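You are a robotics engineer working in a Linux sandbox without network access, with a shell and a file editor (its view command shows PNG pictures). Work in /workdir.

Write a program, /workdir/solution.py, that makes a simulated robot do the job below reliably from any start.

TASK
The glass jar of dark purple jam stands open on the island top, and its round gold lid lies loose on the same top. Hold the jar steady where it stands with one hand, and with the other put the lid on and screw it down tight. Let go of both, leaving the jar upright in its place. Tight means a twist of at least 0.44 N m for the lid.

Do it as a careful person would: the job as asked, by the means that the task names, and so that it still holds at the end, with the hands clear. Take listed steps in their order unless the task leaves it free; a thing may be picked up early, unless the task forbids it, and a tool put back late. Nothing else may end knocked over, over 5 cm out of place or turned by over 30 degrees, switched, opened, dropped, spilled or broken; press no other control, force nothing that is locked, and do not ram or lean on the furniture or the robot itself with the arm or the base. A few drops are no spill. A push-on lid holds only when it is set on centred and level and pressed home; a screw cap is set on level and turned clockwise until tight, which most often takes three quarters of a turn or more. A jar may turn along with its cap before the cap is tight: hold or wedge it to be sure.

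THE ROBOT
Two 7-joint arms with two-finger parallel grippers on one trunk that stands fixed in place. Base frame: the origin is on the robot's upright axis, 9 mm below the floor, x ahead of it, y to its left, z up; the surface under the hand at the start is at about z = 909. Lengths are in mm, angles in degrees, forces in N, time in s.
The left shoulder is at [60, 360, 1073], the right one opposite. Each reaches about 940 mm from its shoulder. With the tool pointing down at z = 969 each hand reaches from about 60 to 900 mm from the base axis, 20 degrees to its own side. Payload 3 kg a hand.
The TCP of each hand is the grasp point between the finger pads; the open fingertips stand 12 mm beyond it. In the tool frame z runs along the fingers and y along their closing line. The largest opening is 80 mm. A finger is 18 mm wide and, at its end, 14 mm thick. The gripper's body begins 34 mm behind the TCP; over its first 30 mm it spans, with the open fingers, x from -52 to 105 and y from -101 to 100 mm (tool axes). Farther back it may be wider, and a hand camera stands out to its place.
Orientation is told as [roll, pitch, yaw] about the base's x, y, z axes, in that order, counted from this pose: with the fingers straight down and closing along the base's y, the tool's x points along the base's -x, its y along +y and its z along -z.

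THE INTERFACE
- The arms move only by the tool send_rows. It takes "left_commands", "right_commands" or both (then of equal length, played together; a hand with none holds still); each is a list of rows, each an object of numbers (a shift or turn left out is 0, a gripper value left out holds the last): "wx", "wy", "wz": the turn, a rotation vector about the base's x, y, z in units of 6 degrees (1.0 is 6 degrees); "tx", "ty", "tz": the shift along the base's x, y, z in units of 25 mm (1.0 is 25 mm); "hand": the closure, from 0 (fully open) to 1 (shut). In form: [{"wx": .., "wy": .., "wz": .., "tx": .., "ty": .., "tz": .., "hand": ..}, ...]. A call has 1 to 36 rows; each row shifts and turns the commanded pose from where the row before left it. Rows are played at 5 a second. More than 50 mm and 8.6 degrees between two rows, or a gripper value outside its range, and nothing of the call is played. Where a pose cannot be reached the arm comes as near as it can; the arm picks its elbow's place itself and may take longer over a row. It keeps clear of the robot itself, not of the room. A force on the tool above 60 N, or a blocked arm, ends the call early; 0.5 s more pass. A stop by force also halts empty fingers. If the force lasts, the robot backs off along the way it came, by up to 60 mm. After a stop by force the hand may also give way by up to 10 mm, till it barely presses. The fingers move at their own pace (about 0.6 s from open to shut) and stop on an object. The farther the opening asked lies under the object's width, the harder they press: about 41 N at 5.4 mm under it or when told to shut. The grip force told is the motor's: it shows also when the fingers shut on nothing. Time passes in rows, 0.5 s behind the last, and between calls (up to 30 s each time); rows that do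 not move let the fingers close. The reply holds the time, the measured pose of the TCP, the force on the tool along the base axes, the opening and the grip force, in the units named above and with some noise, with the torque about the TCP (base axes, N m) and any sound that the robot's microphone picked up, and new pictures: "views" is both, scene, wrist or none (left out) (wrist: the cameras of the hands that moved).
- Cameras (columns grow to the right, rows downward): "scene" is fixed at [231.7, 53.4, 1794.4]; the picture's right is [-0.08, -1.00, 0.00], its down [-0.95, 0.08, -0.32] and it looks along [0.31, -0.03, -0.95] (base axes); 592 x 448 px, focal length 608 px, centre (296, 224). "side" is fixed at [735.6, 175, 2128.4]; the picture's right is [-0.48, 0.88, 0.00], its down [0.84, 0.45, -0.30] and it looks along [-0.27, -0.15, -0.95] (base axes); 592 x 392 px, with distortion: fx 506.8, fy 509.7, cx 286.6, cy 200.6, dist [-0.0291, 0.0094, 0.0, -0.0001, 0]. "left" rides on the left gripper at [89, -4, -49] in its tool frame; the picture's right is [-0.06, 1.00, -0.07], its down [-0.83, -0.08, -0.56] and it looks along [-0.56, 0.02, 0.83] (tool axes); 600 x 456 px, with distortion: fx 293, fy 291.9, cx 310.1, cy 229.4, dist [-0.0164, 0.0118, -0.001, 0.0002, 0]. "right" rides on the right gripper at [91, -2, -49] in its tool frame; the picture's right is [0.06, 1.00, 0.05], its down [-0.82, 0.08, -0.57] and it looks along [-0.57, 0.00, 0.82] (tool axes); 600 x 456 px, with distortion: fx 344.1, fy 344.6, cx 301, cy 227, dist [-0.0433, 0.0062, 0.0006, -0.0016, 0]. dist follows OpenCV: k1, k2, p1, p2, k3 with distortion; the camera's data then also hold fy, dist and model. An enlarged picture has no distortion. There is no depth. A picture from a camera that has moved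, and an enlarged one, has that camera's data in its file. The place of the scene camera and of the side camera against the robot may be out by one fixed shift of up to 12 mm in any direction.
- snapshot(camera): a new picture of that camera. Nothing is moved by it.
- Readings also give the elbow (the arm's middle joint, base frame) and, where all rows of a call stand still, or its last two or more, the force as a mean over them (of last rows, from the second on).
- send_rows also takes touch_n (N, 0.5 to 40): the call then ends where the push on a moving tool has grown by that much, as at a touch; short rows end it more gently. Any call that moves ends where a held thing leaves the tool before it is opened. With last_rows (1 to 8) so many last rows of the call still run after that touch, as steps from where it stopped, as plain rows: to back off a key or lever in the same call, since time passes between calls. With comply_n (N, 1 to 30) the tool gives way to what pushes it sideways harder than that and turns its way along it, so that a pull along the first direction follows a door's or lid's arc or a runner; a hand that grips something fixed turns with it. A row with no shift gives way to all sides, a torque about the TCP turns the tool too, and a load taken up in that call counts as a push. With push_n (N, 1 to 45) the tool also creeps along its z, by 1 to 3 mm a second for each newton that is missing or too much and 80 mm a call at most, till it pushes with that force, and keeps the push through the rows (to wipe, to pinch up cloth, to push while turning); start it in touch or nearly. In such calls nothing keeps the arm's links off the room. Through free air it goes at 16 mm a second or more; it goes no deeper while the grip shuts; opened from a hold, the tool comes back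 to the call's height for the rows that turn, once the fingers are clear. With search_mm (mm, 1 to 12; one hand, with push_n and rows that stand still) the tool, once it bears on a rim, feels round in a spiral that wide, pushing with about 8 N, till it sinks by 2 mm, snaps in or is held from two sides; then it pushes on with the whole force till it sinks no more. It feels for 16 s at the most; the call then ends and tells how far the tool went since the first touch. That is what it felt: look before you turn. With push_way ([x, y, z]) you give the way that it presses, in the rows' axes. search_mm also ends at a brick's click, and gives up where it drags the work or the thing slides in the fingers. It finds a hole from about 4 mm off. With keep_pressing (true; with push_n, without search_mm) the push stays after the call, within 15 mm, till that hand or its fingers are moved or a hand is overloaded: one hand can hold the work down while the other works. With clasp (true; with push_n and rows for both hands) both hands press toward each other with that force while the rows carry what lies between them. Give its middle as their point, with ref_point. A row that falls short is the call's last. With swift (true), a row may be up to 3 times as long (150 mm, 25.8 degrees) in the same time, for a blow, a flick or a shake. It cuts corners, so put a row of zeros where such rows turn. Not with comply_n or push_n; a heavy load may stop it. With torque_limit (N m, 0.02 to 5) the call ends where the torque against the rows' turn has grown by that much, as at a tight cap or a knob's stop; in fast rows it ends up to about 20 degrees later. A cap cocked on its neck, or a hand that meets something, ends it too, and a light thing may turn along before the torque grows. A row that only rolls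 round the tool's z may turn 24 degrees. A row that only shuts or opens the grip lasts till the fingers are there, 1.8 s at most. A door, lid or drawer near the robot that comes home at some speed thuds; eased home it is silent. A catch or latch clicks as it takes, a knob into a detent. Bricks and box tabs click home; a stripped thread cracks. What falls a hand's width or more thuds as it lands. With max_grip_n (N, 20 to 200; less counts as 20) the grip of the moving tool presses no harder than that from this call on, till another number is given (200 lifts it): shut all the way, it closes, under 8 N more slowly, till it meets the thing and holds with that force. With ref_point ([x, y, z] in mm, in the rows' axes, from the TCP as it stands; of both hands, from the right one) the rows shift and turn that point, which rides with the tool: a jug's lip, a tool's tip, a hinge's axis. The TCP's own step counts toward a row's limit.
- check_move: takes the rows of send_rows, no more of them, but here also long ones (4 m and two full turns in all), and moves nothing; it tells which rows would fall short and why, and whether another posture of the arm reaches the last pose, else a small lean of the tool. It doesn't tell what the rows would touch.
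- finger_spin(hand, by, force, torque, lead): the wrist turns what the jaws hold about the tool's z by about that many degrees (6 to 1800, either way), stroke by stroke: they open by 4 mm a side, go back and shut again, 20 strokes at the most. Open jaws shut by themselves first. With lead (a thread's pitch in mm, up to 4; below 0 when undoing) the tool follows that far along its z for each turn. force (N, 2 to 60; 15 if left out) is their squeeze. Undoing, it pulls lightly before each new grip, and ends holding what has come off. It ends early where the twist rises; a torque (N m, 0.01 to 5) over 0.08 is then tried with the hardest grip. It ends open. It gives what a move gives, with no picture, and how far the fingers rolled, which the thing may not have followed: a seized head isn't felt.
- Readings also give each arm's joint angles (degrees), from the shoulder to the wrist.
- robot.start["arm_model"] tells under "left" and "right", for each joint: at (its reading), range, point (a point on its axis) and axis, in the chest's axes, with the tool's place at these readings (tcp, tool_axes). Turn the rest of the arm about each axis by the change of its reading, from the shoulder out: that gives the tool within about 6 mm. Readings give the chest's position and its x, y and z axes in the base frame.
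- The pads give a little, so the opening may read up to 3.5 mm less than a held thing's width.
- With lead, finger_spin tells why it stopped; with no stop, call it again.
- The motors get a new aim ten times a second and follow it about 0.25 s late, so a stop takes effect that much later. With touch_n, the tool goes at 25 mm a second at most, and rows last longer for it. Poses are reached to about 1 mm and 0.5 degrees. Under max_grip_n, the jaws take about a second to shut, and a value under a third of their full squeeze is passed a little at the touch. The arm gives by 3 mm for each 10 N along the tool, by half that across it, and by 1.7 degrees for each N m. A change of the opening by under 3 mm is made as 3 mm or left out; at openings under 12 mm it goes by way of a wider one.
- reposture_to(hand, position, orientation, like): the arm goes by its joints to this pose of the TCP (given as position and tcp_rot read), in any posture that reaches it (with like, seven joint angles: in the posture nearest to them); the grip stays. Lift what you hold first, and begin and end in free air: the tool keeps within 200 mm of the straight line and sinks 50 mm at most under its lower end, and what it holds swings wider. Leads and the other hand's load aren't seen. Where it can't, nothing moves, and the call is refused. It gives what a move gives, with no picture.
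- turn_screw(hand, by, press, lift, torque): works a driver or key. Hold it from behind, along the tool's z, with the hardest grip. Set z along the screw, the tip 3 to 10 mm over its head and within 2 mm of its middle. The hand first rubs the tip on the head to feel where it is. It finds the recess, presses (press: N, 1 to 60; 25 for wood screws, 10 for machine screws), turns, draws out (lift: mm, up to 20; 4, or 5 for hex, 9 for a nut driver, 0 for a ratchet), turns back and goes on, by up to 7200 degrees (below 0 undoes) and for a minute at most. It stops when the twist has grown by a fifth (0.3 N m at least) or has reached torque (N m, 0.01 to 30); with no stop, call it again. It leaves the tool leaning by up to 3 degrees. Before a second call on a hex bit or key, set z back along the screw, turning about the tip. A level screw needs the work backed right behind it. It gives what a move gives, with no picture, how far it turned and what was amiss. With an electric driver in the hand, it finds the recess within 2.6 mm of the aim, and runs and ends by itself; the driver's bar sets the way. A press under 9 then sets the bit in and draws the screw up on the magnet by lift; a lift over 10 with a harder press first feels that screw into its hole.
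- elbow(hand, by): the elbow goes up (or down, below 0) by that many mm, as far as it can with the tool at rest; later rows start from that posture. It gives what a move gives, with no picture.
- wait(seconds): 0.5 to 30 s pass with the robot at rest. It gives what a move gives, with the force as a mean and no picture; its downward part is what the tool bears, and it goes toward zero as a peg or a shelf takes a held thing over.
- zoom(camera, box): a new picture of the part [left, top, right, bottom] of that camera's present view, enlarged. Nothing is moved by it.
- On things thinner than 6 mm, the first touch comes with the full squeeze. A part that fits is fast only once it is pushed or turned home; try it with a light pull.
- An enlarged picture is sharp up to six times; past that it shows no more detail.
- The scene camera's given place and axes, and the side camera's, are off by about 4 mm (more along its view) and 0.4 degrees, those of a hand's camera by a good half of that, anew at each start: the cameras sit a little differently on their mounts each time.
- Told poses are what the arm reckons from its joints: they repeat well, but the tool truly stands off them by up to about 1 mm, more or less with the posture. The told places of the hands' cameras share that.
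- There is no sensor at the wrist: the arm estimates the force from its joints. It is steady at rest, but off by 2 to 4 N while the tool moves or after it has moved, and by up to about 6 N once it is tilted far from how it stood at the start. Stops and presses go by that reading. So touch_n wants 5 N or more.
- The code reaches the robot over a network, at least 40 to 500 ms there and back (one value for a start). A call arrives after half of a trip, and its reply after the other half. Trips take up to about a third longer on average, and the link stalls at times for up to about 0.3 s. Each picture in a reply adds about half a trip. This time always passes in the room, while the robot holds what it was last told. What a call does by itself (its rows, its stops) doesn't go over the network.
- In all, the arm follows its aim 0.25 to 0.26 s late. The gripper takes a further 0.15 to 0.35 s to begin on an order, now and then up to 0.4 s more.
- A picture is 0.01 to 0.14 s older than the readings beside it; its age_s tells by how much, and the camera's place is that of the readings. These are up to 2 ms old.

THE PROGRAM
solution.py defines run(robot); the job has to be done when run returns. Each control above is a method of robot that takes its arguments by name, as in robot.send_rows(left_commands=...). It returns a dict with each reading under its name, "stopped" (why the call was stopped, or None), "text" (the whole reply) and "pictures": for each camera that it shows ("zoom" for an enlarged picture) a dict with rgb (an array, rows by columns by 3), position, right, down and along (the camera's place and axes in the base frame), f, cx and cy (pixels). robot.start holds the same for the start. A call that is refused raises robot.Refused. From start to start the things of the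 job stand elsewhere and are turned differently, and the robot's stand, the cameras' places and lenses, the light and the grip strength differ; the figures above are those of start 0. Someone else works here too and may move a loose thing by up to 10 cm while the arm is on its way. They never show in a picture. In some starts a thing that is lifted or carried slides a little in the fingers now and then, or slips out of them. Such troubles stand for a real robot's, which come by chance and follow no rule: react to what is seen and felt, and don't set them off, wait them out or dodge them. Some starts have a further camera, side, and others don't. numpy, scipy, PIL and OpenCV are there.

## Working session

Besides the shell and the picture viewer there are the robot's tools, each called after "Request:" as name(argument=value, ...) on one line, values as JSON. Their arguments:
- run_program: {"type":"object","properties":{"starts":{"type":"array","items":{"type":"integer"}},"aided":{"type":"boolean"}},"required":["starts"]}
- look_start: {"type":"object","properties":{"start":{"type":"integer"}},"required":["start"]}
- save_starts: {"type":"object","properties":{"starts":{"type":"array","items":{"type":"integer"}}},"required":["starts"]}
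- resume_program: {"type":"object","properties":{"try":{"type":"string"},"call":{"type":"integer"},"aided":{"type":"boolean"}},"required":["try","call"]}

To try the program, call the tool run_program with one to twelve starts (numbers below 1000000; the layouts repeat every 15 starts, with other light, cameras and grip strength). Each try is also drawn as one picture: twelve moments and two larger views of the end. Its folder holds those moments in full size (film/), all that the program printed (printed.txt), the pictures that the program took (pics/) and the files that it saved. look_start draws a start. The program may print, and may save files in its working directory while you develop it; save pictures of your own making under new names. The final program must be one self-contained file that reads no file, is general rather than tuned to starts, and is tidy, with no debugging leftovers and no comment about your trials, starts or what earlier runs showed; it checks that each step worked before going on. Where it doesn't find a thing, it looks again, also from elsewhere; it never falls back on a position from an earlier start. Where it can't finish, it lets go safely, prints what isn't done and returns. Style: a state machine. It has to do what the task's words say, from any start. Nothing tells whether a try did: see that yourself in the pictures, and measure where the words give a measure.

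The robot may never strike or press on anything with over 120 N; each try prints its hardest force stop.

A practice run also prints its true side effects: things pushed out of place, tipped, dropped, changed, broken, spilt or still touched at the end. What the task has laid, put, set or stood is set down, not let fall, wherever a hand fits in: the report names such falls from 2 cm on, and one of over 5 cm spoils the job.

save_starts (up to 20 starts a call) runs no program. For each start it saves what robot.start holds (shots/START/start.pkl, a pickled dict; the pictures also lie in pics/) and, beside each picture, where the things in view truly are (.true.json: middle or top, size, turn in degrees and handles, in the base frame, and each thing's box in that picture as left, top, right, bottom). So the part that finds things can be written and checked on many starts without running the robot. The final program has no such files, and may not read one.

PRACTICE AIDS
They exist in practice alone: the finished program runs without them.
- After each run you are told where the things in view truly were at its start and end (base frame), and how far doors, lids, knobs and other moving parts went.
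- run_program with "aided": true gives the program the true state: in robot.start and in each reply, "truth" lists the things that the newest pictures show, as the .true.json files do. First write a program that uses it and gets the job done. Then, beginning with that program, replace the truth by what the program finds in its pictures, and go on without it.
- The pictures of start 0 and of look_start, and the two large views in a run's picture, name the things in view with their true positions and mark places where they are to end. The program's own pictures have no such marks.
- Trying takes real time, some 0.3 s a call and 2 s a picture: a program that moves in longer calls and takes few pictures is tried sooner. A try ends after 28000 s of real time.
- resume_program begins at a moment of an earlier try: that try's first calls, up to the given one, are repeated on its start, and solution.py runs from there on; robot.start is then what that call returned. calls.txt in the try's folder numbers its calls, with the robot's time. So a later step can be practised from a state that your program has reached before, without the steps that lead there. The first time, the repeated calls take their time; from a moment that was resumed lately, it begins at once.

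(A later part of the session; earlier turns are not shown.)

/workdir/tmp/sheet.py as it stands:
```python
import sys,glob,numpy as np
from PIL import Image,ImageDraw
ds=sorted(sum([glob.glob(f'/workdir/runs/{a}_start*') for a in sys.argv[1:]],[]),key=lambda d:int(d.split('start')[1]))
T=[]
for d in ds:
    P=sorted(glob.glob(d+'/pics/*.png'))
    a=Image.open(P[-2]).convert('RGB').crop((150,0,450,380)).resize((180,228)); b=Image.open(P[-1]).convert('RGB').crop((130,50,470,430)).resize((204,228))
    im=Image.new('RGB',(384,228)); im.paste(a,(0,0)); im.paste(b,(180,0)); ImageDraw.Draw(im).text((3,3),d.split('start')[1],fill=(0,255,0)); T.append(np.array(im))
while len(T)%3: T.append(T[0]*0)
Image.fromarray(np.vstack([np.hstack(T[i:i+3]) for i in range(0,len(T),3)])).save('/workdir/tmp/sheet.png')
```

Request:
run_program(starts=[13077,14083,15089,16088,17002,18015,19021,20027,21033,22039,23046,24056])

```text
start 13077: the program ran to its end; ended at 144 s after 81 calls; force stops 0; side effects: none; picture: runs/053_start13077/film.png
truly, at the start (base frame, mm): blueberry jam jar middle [718.0, -61.0, 1030.0], turned -12.0 degrees; felt pad middle [696.0, -344.0, 979.0], turned -108.0 degrees; felt pad middle [732.0, -338.0, 979.0], turned -34.0 degrees; felt pad middle [703.0, -380.0, 979.0], turned -71.0 degrees; felt pad backing card middle [728.0, -357.0, 977.0], turned -80.0 degrees; felt pad middle [738.0, -374.0, 979.0], turned 3.0 degrees; lid middle [704.0, 74.0, 984.0], turned -93.0 degrees; bare wooden block middle [730.0, -488.0, 998.0], turned -62.0 degrees; bare wooden block middle [692.0, -564.0, 998.0], turned -109.0 degrees; gold wooden block middle [879.0, -454.0, 998.0], turned -112.0 degrees
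truly, at the end (base frame, mm): blueberry jam jar middle [717.0, -60.0, 1030.0], turned -13.0 degrees
truly, parts that move: left island drawer slides from 0 (shut) to 356 (open) mm: 0 at the start, 0 to 0 on the way, 0 at the end
The lid went on by 273 degrees, to a twist of about 1.10 N m.

start 14083: the program ran to its end; ended at 154 s after 81 calls; force stops 0; side effects: none; picture: runs/053_start14083/film.png
truly, at the start (base frame, mm): blueberry jam jar middle [649.0, -149.0, 898.0], turned 95.0 degrees; lid middle [614.0, 98.0, 857.0], turned -85.0 degrees; felt pad middle [741.0, -282.0, 852.0], turned -105.0 degrees; felt pad middle [754.0, -252.0, 852.0], turned -142.0 degrees; felt pad middle [770.0, -294.0, 852.0], turned -31.0 degrees; felt pad backing card middle [771.0, -277.0, 850.0], turned -114.0 degrees; felt pad middle [783.0, -265.0, 852.0], turned -68.0 degrees; bare wooden block middle [727.0, -452.0, 868.0], turned -127.0 degrees; bare wooden block middle [799.0, -346.0, 868.0], turned -75.0 degrees; small mirror tile middle [839.0, -408.0, 853.0], turned -92.0 degrees
truly, at the end (base frame, mm): blueberry jam jar middle [649.0, -148.0, 898.0], turned 95.0 degrees
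truly, parts that move: left island drawer slides from 0 (shut) to 313 (open) mm: 0 at the start, 0 to 0 on the way, 0 at the end
The lid went on by 274 degrees, to a twist of about 1.20 N m.

start 15089: the program ran to its end; ended at 183 s after 84 calls; force stops 0; side effects: none; picture: runs/053_start15089/film.png
truly, at the start (base frame, mm): blueberry jam jar middle [546.0, -68.0, 951.0], turned 27.0 degrees; lid middle [674.0, 99.0, 906.0], turned -88.0 degrees; felt pad middle [724.0, -328.0, 901.0], turned -123.0 degrees; felt pad middle [721.0, -362.0, 901.0], turned -86.0 degrees; felt pad middle [757.0, -331.0, 901.0], turned -49.0 degrees; felt pad backing card middle [749.0, -347.0, 900.0], turned -95.0 degrees; felt pad middle [754.0, -365.0, 901.0], turned -12.0 degrees
truly, at the end (base frame, mm): blueberry jam jar middle [548.0, -71.0, 951.0], turned 20.0 degrees
truly, parts that move: left island drawer slides from 0 (shut) to 331 (open) mm: 0 at the start, 0 to 0 on the way, 0 at the end
The lid went on by 278 degrees, to a twist of about 0.93 N m.

start 16088: the program ran to its end; ended at 138 s after 77 calls; force stops 0; side effects: none; picture: runs/053_start16088/film.png
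truly, at the start (base frame, mm): blueberry jam jar middle [700.0, -50.0, 1011.0], turned 148.0 degrees; lid middle [600.0, 192.0, 961.0], turned -61.0 degrees; felt pad middle [796.0, -220.0, 955.0], turned -101.0 degrees; felt pad middle [809.0, -186.0, 955.0], turned -138.0 degrees; bare wooden block middle [798.0, -329.0, 973.0], turned -56.0 degrees; felt pad backing card middle [829.0, -213.0, 953.0], turned -110.0 degrees; felt pad middle [829.0, -232.0, 955.0], turned -27.0 degrees; felt pad middle [842.0, -198.0, 955.0], turned -64.0 degrees; bare wooden block middle [812.0, -462.0, 973.0], turned -63.0 degrees
truly, at the end (base frame, mm): blueberry jam jar middle [699.0, -49.0, 1011.0], turned 147.0 degrees
truly, parts that move: left island drawer slides from 0 (shut) to 352 (open) mm: 0 at the start, 0 to 0 on the way, 0 at the end
The lid went on by 274 degrees, to a twist of about 1.06 N m.

start 17002: the program ran to its end; ended at 219 s after 103 calls; force stops 0; side effects: none; picture: runs/053_start17002/film.png
truly, at the start (base frame, mm): blueberry jam jar middle [754.0, -110.0, 1011.0], turned 141.0 degrees; lid middle [663.0, 201.0, 962.0], turned -107.0 degrees; felt pad middle [766.0, -256.0, 957.0], turned -128.0 degrees; felt pad middle [792.0, -231.0, 957.0], turned -165.0 degrees; felt pad middle [790.0, -281.0, 957.0], turned -54.0 degrees; felt pad backing card middle [799.0, -264.0, 955.0], turned -137.0 degrees; felt pad middle [816.0, -256.0, 957.0], turned -91.0 degrees
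truly, at the end (base frame, mm): blueberry jam jar middle [754.0, -110.0, 1011.0], turned 140.0 degrees
truly, parts that move: left island drawer slides from 0 (shut) to 351 (open) mm: 0 at the start, 0 to 0 on the way, 0 at the end
The lid went on by 273 degrees, to a twist of about 1.15 N m.

start 18015: the program ran to its end; ended at 161 s after 85 calls; force stops 0; side effects: none; picture: runs/053_start18015/film.png
truly, at the start (base frame, mm): blueberry jam jar middle [493.0, -34.0, 963.0], turned 61.0 degrees; lid middle [643.0, 129.0, 917.0], turned -34.0 degrees; felt pad middle [750.0, -286.0, 911.0], turned -76.0 degrees; felt pad middle [775.0, -263.0, 911.0], turned -2.0 degrees; felt pad middle [773.0, -311.0, 911.0], turned -39.0 degrees; felt pad backing card middle [782.0, -280.0, 910.0], turned -48.0 degrees; felt pad middle [797.0, -288.0, 911.0], turned 35.0 degrees
truly, at the end (base frame, mm): blueberry jam jar middle [493.0, -33.0, 963.0], turned 60.0 degrees
truly, parts that move: left island drawer slides from 0 (shut) to 329 (open) mm: 0 at the start, 0 to 0 on the way, 0 at the end
The lid went on by 273 degrees, to a twist of about 1.21 N m.

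start 19021: the program ran to its end; ended at 167 s after 83 calls; force stops 0; side effects: none; picture: runs/053_start19021/film.png
truly, at the start (base frame, mm): blueberry jam jar middle [588.0, -295.0, 934.0], turned -60.0 degrees; lid middle [577.0, 167.0, 892.0], turned -123.0 degrees; bare wooden block middle [794.0, -351.0, 904.0], turned -73.0 degrees
truly, at the end (base frame, mm): blueberry jam jar middle [587.0, -295.0, 934.0], turned -61.0 degrees; lid middle [587.0, -295.0, 980.0], turned 29.0 degrees
truly, parts that move: left island drawer slides from 0 (shut) to 326 (open) mm: 0 at the start, 0 to 0 on the way, 0 at the end
The lid went on by 273 degrees, to a twist of about 1.02 N m.

start 20027: the program ran to its end; ended at 178 s after 83 calls; force stops 0; side effects: none; picture: runs/053_start20027/film.png
truly, at the start (base frame, mm): blueberry jam jar middle [755.0, -102.0, 944.0], turned -129.0 degrees; lid middle [584.0, 142.0, 903.0], turned -82.0 degrees
truly, at the end (base frame, mm): blueberry jam jar middle [755.0, -101.0, 944.0], turned -130.0 degrees
truly, parts that move: left island drawer slides from 0 (shut) to 324 (open) mm: 0 at the start, 0 to 0 on the way, 0 at the end
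The lid went on by 273 degrees, to a twist of about 1.00 N m.

start 21033: the program ran to its end; ended at 169 s after 90 calls; force stops 0; side effects: none; picture: runs/053_start21033/film.png
truly, at the start (base frame, mm): blueberry jam jar middle [687.0, 93.0, 958.0], turned -95.0 degrees; lid middle [568.0, 171.0, 915.0], turned -126.0 degrees; felt pad middle [843.0, -171.0, 910.0], turned -78.0 degrees; bare wooden block middle [833.0, -343.0, 927.0], turned -73.0 degrees; felt pad middle [864.0, -197.0, 910.0], turned -41.0 degrees; felt pad middle [868.0, -149.0, 910.0], turned -4.0 degrees; felt pad backing card middle [874.0, -166.0, 909.0], turned -50.0 degrees; felt pad middle [890.0, -176.0, 910.0], turned 33.0 degrees
truly, at the end (base frame, mm): blueberry jam jar middle [686.0, 94.0, 958.0], turned -98.0 degrees
truly, parts that move: left island drawer slides from 0 (shut) to 331 (open) mm: 0 at the start, 0 to 0 on the way, 0 at the end
The lid went on by 287 degrees, to a twist of about 0.91 N m.

start 22039: the program ran to its end; ended at 160 s after 82 calls; force stops 0; side effects: none; picture: runs/053_start22039/film.png
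truly, at the start (base frame, mm): blueberry jam jar middle [676.0, -191.0, 907.0], turned -158.0 degrees; lid middle [695.0, 58.0, 864.0], turned -49.0 degrees; felt pad middle [669.0, -314.0, 859.0], turned -73.0 degrees; bare wooden block middle [712.0, -495.0, 875.0], turned -96.0 degrees; felt pad middle [692.0, -337.0, 859.0], turned -36.0 degrees; felt pad backing card middle [699.0, -307.0, 857.0], turned -45.0 degrees; felt pad middle [691.0, -292.0, 859.0], turned 1.0 degrees; felt pad middle [714.0, -315.0, 859.0], turned 38.0 degrees; small mirror tile middle [758.0, -433.0, 860.0], turned -75.0 degrees; bare wooden block middle [794.0, -358.0, 875.0], turned -74.0 degrees; rhinestone strip middle [687.0, -584.0, 858.0], turned -68.0 degrees; rhinestone strip middle [697.0, -579.0, 858.0], turned -68.0 degrees; rhinestone strip middle [708.0, -575.0, 858.0], turned -68.0 degrees; rhinestone strip middle [719.0, -571.0, 858.0], turned -68.0 degrees; gem backing card middle [717.0, -572.0, 857.0], turned -68.0 degrees; rhinestone strip middle [730.0, -566.0, 858.0], turned -68.0 degrees
truly, at the end (base frame, mm): blueberry jam jar middle [675.0, -192.0, 907.0], turned -158.0 degrees
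truly, parts that move: left island drawer slides from 0 (shut) to 316 (open) mm: 0 at the start, 0 to 0 on the way, 0 at the end
The lid went on by 276 degrees, to a twist of about 1.05 N m.

start 23046: the program ran to its end; ended at 164 s after 90 calls; force stops 0; side effects: none; picture: runs/053_start23046/film.png
truly, at the start (base frame, mm): blueberry jam jar middle [680.0, -93.0, 925.0], turned -89.0 degrees; lid middle [660.0, 132.0, 885.0], turned -39.0 degrees; felt pad middle [812.0, -206.0, 880.0], turned -88.0 degrees; felt pad middle [829.0, -235.0, 880.0], turned -51.0 degrees; felt pad middle [840.0, -190.0, 880.0], turned -14.0 degrees; felt pad backing card middle [843.0, -207.0, 879.0], turned -60.0 degrees
truly, at the end (base frame, mm): blueberry jam jar middle [679.0, -96.0, 925.0], turned -99.0 degrees
truly, parts that move: left island drawer slides from 0 (shut) to 321 (open) mm: 0 at the start, 0 to 0 on the way, 0 at the end
The lid went on by 292 degrees, to a twist of about 0.88 N m.

start 24056: the program ran to its end; ended at 223 s after 104 calls; force stops 0; side effects: none; picture: runs/053_start24056/film.png
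truly, at the start (base frame, mm): blueberry jam jar middle [522.0, -380.0, 908.0], turned 39.0 degrees; lid middle [624.0, 17.0, 867.0], turned -43.0 degrees; bare wooden block middle [750.0, -546.0, 879.0], turned -88.0 degrees; felt pad middle [715.0, -395.0, 863.0], turned -58.0 degrees; felt pad middle [702.0, -366.0, 863.0], turned -95.0 degrees
truly, at the end (base frame, mm): blueberry jam jar middle [520.0, -381.0, 908.0], turned 33.0 degrees; lid middle [520.0, -381.0, 951.0], turned 105.0 degrees
truly, parts that move: left island drawer slides from 0 (shut) to 316 (open) mm: 0 at the start, 0 to 0 on the way, 0 at the end
TAKE_LID: the lid left the right hand
The lid went on by 281 degrees, to a twist of about 0.91 N m.
```

```bash
cd /workdir && python tmp/sheet.py 053
```

```text
(no output)
```

View /workdir/tmp/sheet.png

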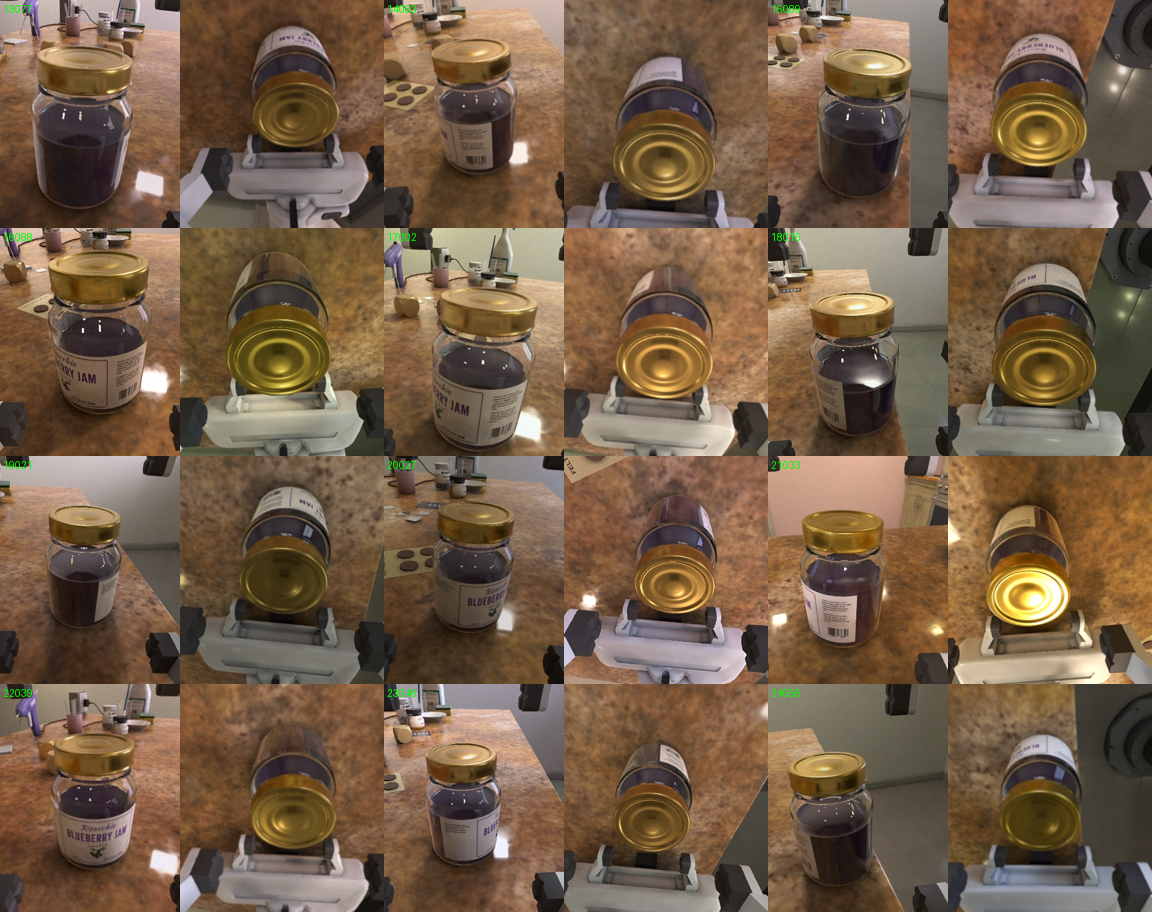

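Request:
run_program(starts=[300005,310014,320005,330012,340008,350009,360008,370002,380001,390002,400009,410010])

```text
start 300005: the program ran to its end; ended at 149 s after 84 calls; force stops 0; side effects: none; picture: runs/054_start300005/film.png
truly, at the start (base frame, mm): blueberry jam jar middle [683.0, -15.0, 1014.0], turned -107.0 degrees; felt pad middle [806.0, -278.0, 960.0], turned -63.0 degrees; felt pad middle [825.0, -249.0, 960.0], turned 11.0 degrees; felt pad backing card middle [837.0, -264.0, 959.0], turned -35.0 degrees; felt pad middle [835.0, -298.0, 960.0], turned -26.0 degrees; lid middle [721.0, 126.0, 966.0], turned -98.0 degrees; felt pad middle [855.0, -269.0, 960.0], turned 48.0 degrees; bare wooden block middle [841.0, -407.0, 979.0], turned -67.0 degrees
truly, at the end (base frame, mm): blueberry jam jar middle [683.0, -13.0, 1014.0], turned -114.0 degrees
truly, parts that move: left island drawer slides from 0 (shut) to 349 (open) mm: 0 at the start, 0 to 0 on the way, 0 at the end
The lid went on by 283 degrees, to a twist of about 0.97 N m.

start 310014: the program ran to its end; ended at 143 s after 81 calls; force stops 0; side effects: none; picture: runs/054_start310014/film.png
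truly, at the start (base frame, mm): blueberry jam jar middle [542.0, 160.0, 906.0], turned 100.0 degrees; felt pad middle [755.0, -113.0, 857.0], turned -122.0 degrees; felt pad middle [753.0, -145.0, 857.0], turned -85.0 degrees; felt pad backing card middle [780.0, -131.0, 855.0], turned -94.0 degrees; felt pad middle [786.0, -115.0, 857.0], turned -48.0 degrees; felt pad middle [784.0, -148.0, 857.0], turned -11.0 degrees; bare wooden block middle [808.0, -231.0, 873.0], turned -70.0 degrees; bare wooden block middle [807.0, -303.0, 873.0], turned -100.0 degrees; gold wooden block middle [933.0, -200.0, 873.0], turned -22.0 degrees; lid middle [689.0, 247.0, 862.0], turned -74.0 degrees; left island drawer middle [686.0, 42.0, 708.0], slid to 0.0 (shut 0.0, open 315.0); small mirror tile middle [894.0, -334.0, 856.0], turned -97.0 degrees
truly, at the end (base frame, mm): blueberry jam jar middle [542.0, 162.0, 906.0], turned 99.0 degrees
truly, parts that move: left island drawer slides from 0 (shut) to 315 (open) mm: 0 at the start, 0 to 0 on the way, 0 at the end
The lid went on by 273 degrees, to a twist of about 1.12 N m.

start 320005: the program ran to its end; ended at 170 s after 86 calls; force stops 0; side effects: none; picture: runs/054_start320005/film.png
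truly, at the start (base frame, mm): blueberry jam jar middle [586.0, 1.0, 1004.0], turned -84.0 degrees; lid middle [678.0, 203.0, 959.0], turned -58.0 degrees; bare wooden block middle [868.0, -307.0, 972.0], turned -78.0 degrees; felt pad middle [885.0, -225.0, 954.0], turned -113.0 degrees
truly, at the end (base frame, mm): blueberry jam jar middle [586.0, 1.0, 1004.0], turned -85.0 degrees
truly, parts that move: left island drawer slides from 0 (shut) to 349 (open) mm: 0 at the start, 0 to 0 on the way, 0 at the end
The lid went on by 275 degrees, to a twist of about 1.21 N m.

start 330012: the program ran to its end; ended at 154 s after 82 calls; force stops 0; side effects: none; picture: runs/054_start330012/film.png
truly, at the start (base frame, mm): blueberry jam jar middle [718.0, -61.0, 1030.0], turned -12.0 degrees; felt pad middle [696.0, -344.0, 979.0], turned -108.0 degrees; felt pad middle [702.0, -381.0, 979.0], turned -71.0 degrees; felt pad middle [731.0, -338.0, 979.0], turned -34.0 degrees; felt pad backing card middle [728.0, -358.0, 977.0], turned -80.0 degrees; felt pad middle [738.0, -375.0, 979.0], turned 3.0 degrees; bare wooden block middle [730.0, -488.0, 998.0], turned -62.0 degrees; lid middle [704.0, 74.0, 984.0], turned -93.0 degrees; bare wooden block middle [692.0, -564.0, 998.0], turned -109.0 degrees
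truly, at the end (base frame, mm): blueberry jam jar middle [718.0, -60.0, 1030.0], turned -13.0 degrees
truly, parts that move: left island drawer slides from 0 (shut) to 356 (open) mm: 0 at the start, 0 to 0 on the way, 0 at the end
The lid went on by 274 degrees, to a twist of about 1.11 N m.

start 340008: the program ran to its end; ended at 272 s after 139 calls; force stops 0; side effects: none; picture: runs/054_start340008/film.png
truly, at the start (base frame, mm): blueberry jam jar middle [687.0, 93.0, 958.0], turned -95.0 degrees; lid middle [568.0, 170.0, 915.0], turned -126.0 degrees
truly, at the end (base frame, mm): blueberry jam jar middle [687.0, 93.0, 958.0], turned -96.0 degrees
truly, parts that move: left island drawer slides from 0 (shut) to 331 (open) mm: 0 at the start, 0 to 0 on the way, 0 at the end
SEAT_LID: the lid does not sink over the neck
The lid went on by 273 degrees, to a twist of about 1.06 N m.

start 350009: the program ran to its end; ended at 172 s after 80 calls; force stops 0; side effects: none; picture: runs/054_start350009/film.png
truly, at the start (base frame, mm): blueberry jam jar middle [546.0, -68.0, 951.0], turned 27.0 degrees; lid middle [674.0, 99.0, 906.0], turned -88.0 degrees; felt pad middle [724.0, -328.0, 901.0], turned -123.0 degrees; felt pad middle [721.0, -362.0, 901.0], turned -86.0 degrees; felt pad middle [757.0, -331.0, 901.0], turned -49.0 degrees; felt pad backing card middle [749.0, -347.0, 900.0], turned -95.0 degrees; felt pad middle [754.0, -365.0, 901.0], turned -12.0 degrees; bare wooden block middle [759.0, -423.0, 918.0], turned -132.0 degrees
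truly, at the end (base frame, mm): blueberry jam jar middle [546.0, -67.0, 951.0], turned 25.0 degrees
truly, parts that move: left island drawer slides from 0 (shut) to 331 (open) mm: 0 at the start, 0 to 0 on the way, 0 at the end
The lid went on by 274 degrees, to a twist of about 1.04 N m.

start 360008: the program ran to its end; ended at 153 s after 79 calls; force stops 0; side effects: none; picture: runs/054_start360008/film.png
truly, at the start (base frame, mm): blueberry jam jar middle [700.0, -50.0, 1011.0], turned 148.0 degrees; lid middle [600.0, 192.0, 961.0], turned -61.0 degrees; felt pad middle [796.0, -220.0, 955.0], turned -101.0 degrees; felt pad middle [809.0, -186.0, 955.0], turned -138.0 degrees; felt pad backing card middle [829.0, -213.0, 953.0], turned -110.0 degrees; bare wooden block middle [798.0, -329.0, 973.0], turned -56.0 degrees; felt pad middle [829.0, -232.0, 955.0], turned -27.0 degrees; felt pad middle [842.0, -198.0, 955.0], turned -64.0 degrees
truly, at the end (base frame, mm): blueberry jam jar middle [700.0, -49.0, 1011.0], turned 147.0 degrees
truly, parts that move: left island drawer slides from 0 (shut) to 352 (open) mm: 0 at the start, 0 to 0 on the way, 0 at the end
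The lid went on by 274 degrees, to a twist of about 0.94 N m.

start 370002: the program ran to its end; ended at 208 s after 108 calls; force stops 0; side effects: none; picture: runs/054_start370002/film.png
truly, at the start (base frame, mm): blueberry jam jar middle [718.0, -61.0, 1030.0], turned -12.0 degrees; felt pad middle [696.0, -344.0, 979.0], turned -108.0 degrees; felt pad middle [732.0, -338.0, 979.0], turned -34.0 degrees; felt pad middle [703.0, -380.0, 979.0], turned -71.0 degrees; felt pad backing card middle [728.0, -357.0, 977.0], turned -80.0 degrees; felt pad middle [738.0, -374.0, 979.0], turned 3.0 degrees; bare wooden block middle [730.0, -488.0, 998.0], turned -62.0 degrees; lid middle [704.0, 74.0, 984.0], turned -93.0 degrees; bare wooden block middle [692.0, -564.0, 998.0], turned -109.0 degrees; gold wooden block middle [879.0, -454.0, 998.0], turned -112.0 degrees
truly, at the end (base frame, mm): blueberry jam jar middle [718.0, -60.0, 1030.0], turned -13.0 degrees
truly, parts that move: left island drawer slides from 0 (shut) to 356 (open) mm: 0 at the start, 0 to 0 on the way, 0 at the end
The lid went on by 274 degrees, to a twist of about 0.90 N m.

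start 380001: the program ran to its end; ended at 156 s after 83 calls; force stops 0; side effects: none; picture: runs/054_start380001/film.png
truly, at the start (base frame, mm): blueberry jam jar middle [680.0, -93.0, 925.0], turned -89.0 degrees; lid middle [660.0, 133.0, 885.0], turned -39.0 degrees; jewelled tray foot middle [956.0, 138.0, 912.0], turned -75.0 degrees; felt pad middle [812.0, -206.0, 880.0], turned -88.0 degrees; felt pad middle [829.0, -235.0, 880.0], turned -51.0 degrees
truly, at the end (base frame, mm): blueberry jam jar middle [679.0, -94.0, 925.0], turned -96.0 degrees
truly, parts that move: left island drawer slides from 0 (shut) to 321 (open) mm: 0 at the start, 0 to 0 on the way, 0 at the end
The lid went on by 281 degrees, to a twist of about 1.18 N m.

start 390002: the program ran to its end; ended at 144 s after 78 calls; force stops 0; side effects: none; picture: runs/054_start390002/film.png
truly, at the start (base frame, mm): blueberry jam jar middle [755.0, -102.0, 944.0], turned -129.0 degrees; lid middle [584.0, 142.0, 903.0], turned -82.0 degrees; bare wooden block middle [831.0, -286.0, 915.0], turned -92.0 degrees; jewelled tray foot middle [906.0, 175.0, 931.0], turned -72.0 degrees; felt pad middle [820.0, -174.0, 898.0], turned -83.0 degrees; felt pad middle [840.0, -201.0, 898.0], turned -46.0 degrees; bare wooden block middle [809.0, -391.0, 915.0], turned -148.0 degrees; felt pad middle [847.0, -155.0, 898.0], turned -9.0 degrees; felt pad backing card middle [852.0, -172.0, 897.0], turned -55.0 degrees; felt pad middle [866.0, -183.0, 898.0], turned 28.0 degrees; felt pad middle [946.0, 186.0, 913.0], turned 117.0 degrees
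truly, at the end (base frame, mm): blueberry jam jar middle [754.0, -101.0, 944.0], turned -130.0 degrees
truly, parts that move: left island drawer slides from 0 (shut) to 324 (open) mm: 0 at the start, 0 to 0 on the way, 0 at the end
The lid went on by 272 degrees, to a twist of about 0.95 N m.

start 400009: the program ran to its end; ended at 148 s after 81 calls; force stops 0; side effects: none; picture: runs/054_start400009/film.png
truly, at the start (base frame, mm): blueberry jam jar middle [676.0, -191.0, 907.0], turned -158.0 degrees; felt pad middle [669.0, -314.0, 859.0], turned -73.0 degrees; bare wooden block middle [712.0, -495.0, 875.0], turned -96.0 degrees; felt pad middle [692.0, -337.0, 859.0], turned -36.0 degrees; felt pad backing card middle [699.0, -307.0, 857.0], turned -45.0 degrees; felt pad middle [691.0, -292.0, 859.0], turned 1.0 degrees; lid middle [695.0, 58.0, 864.0], turned -49.0 degrees; felt pad middle [714.0, -315.0, 859.0], turned 38.0 degrees; small mirror tile middle [758.0, -433.0, 860.0], turned -75.0 degrees; rhinestone strip middle [687.0, -584.0, 858.0], turned -68.0 degrees; bare wooden block middle [794.0, -358.0, 875.0], turned -74.0 degrees; rhinestone strip middle [697.0, -579.0, 858.0], turned -68.0 degrees; rhinestone strip middle [708.0, -575.0, 858.0], turned -68.0 degrees; rhinestone strip middle [719.0, -571.0, 858.0], turned -68.0 degrees; gem backing card middle [717.0, -572.0, 857.0], turned -68.0 degrees; rhinestone strip middle [730.0, -566.0, 858.0], turned -68.0 degrees
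truly, at the end (base frame, mm): blueberry jam jar middle [675.0, -190.0, 907.0], turned -161.0 degrees
truly, parts that move: left island drawer slides from 0 (shut) to 316 (open) mm: 0 at the start, 0 to 0 on the way, 0 at the end
The lid went on by 277 degrees, to a twist of about 0.99 N m.

start 410010: the program ran to its end; ended at 155 s after 88 calls; force stops 0; side effects: none; picture: runs/054_start410010/film.png
truly, at the start (base frame, mm): blueberry jam jar middle [493.0, -34.0, 963.0], turned 61.0 degrees; lid middle [643.0, 129.0, 917.0], turned -34.0 degrees; felt pad middle [750.0, -286.0, 911.0], turned -76.0 degrees; jewelled tray foot middle [884.0, 72.0, 944.0], turned -80.0 degrees; felt pad middle [775.0, -263.0, 911.0], turned -2.0 degrees; felt pad middle [773.0, -311.0, 911.0], turned -39.0 degrees; felt pad backing card middle [782.0, -280.0, 910.0], turned -48.0 degrees; felt pad middle [797.0, -288.0, 911.0], turned 35.0 degrees; felt pad middle [925.0, 78.0, 926.0], turned 108.0 degrees
truly, at the end (base frame, mm): blueberry jam jar middle [493.0, -33.0, 963.0], turned 49.0 degrees
truly, parts that move: left island drawer slides from 0 (shut) to 329 (open) mm: 0 at the start, 0 to 0 on the way, 0 at the end
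The lid went on by 284 degrees, to a twist of about 0.96 N m.
```

```bash
cd /workdir && python tmp/sheet.py 054; cmp solution.py dev/sol.py && cmp solution.py runs/054_start410010/solution.py && cmp solution.py runs/053_start13077/solution.py && echo same; grep -n "truth\|pickle\|open('\|open(\"\|imwrite\|\.save(" solution.py; grep -n "print(" solution.py; cat runs/05[34]_*/printed.txt | grep -v "^The lid went"; cat runs/05[34]_*/printed.txt | grep -o "about [0-9.]*" | sort | sed -n '1p;$p'
```

```text
same
573:                print(f"{state.name}: {trouble}")
787:            print("Not confirmed: the last pictures do not show the jar upright with its lid level.")
792:        print(f"The lid went on by {self.turned:.0f} degrees, to a twist of about {self.twist:.2f} N m.")
831:                print(f"GIVE_UP: {trouble}")
833:        print(f"Not done: {undone} ({self.setbacks[-1].reason}).")
TAKE_LID: the lid left the right hand
SEAT_LID: the lid does not sink over the neck
about 0.88
about 1.21
```

View /workdir/tmp/sheet.png

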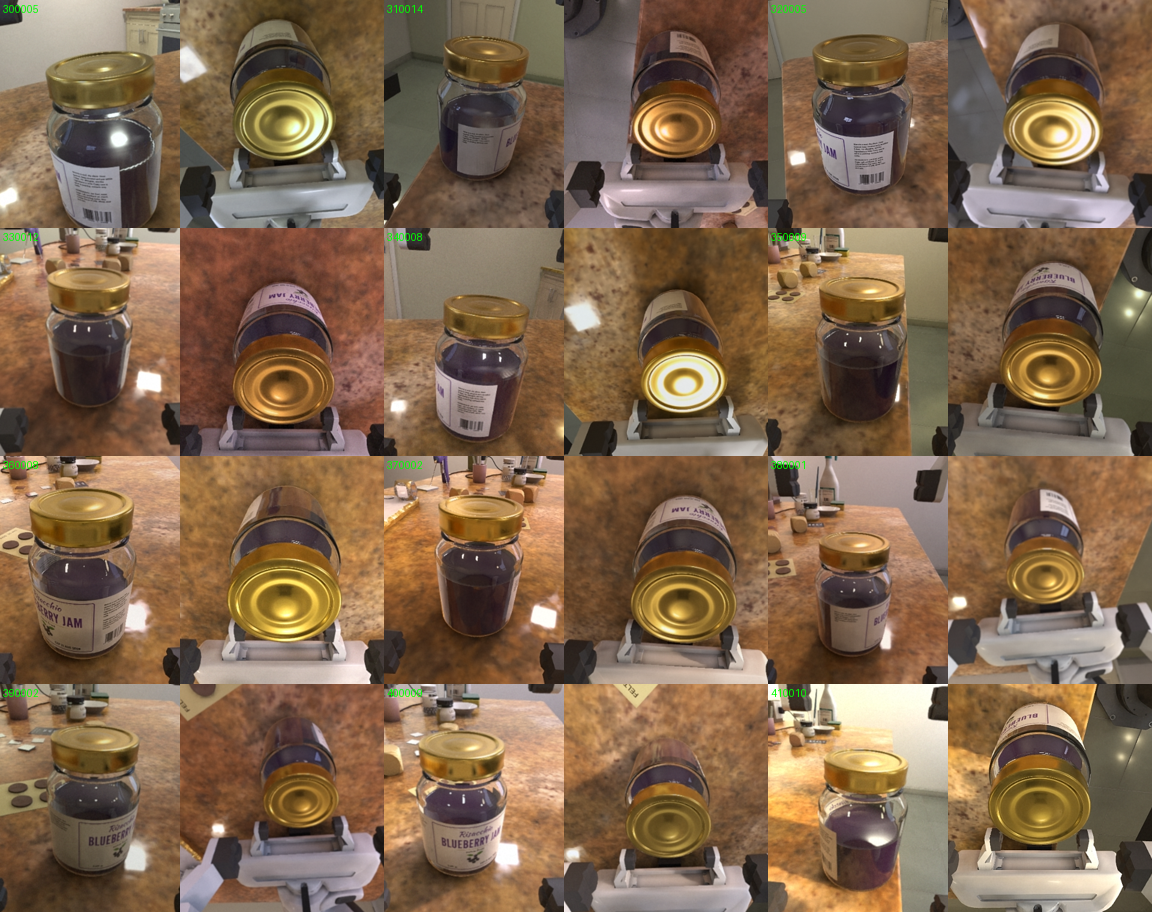

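View /workdir/runs/054_start340008/film.png

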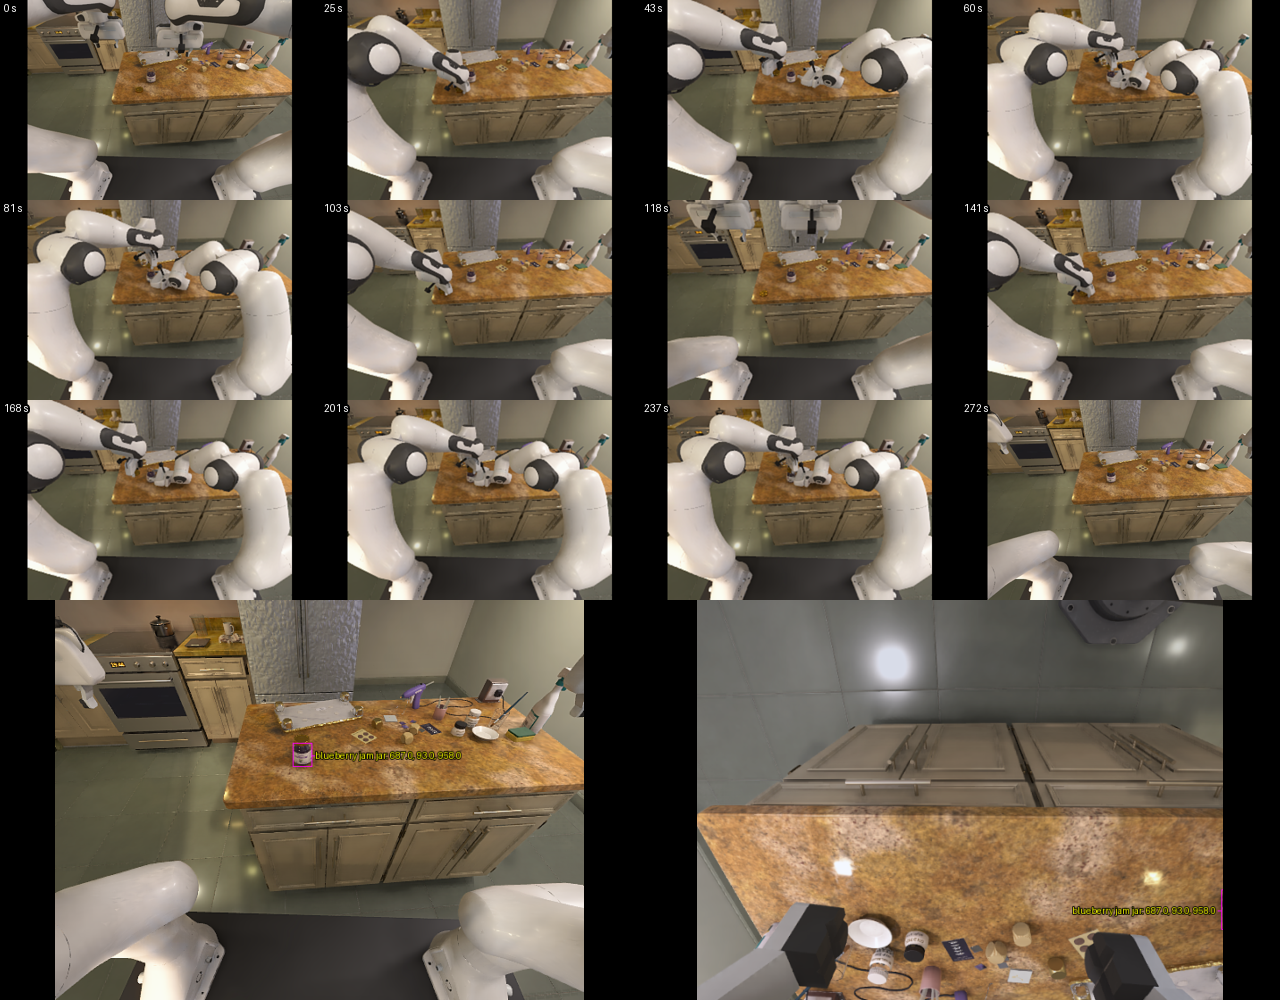

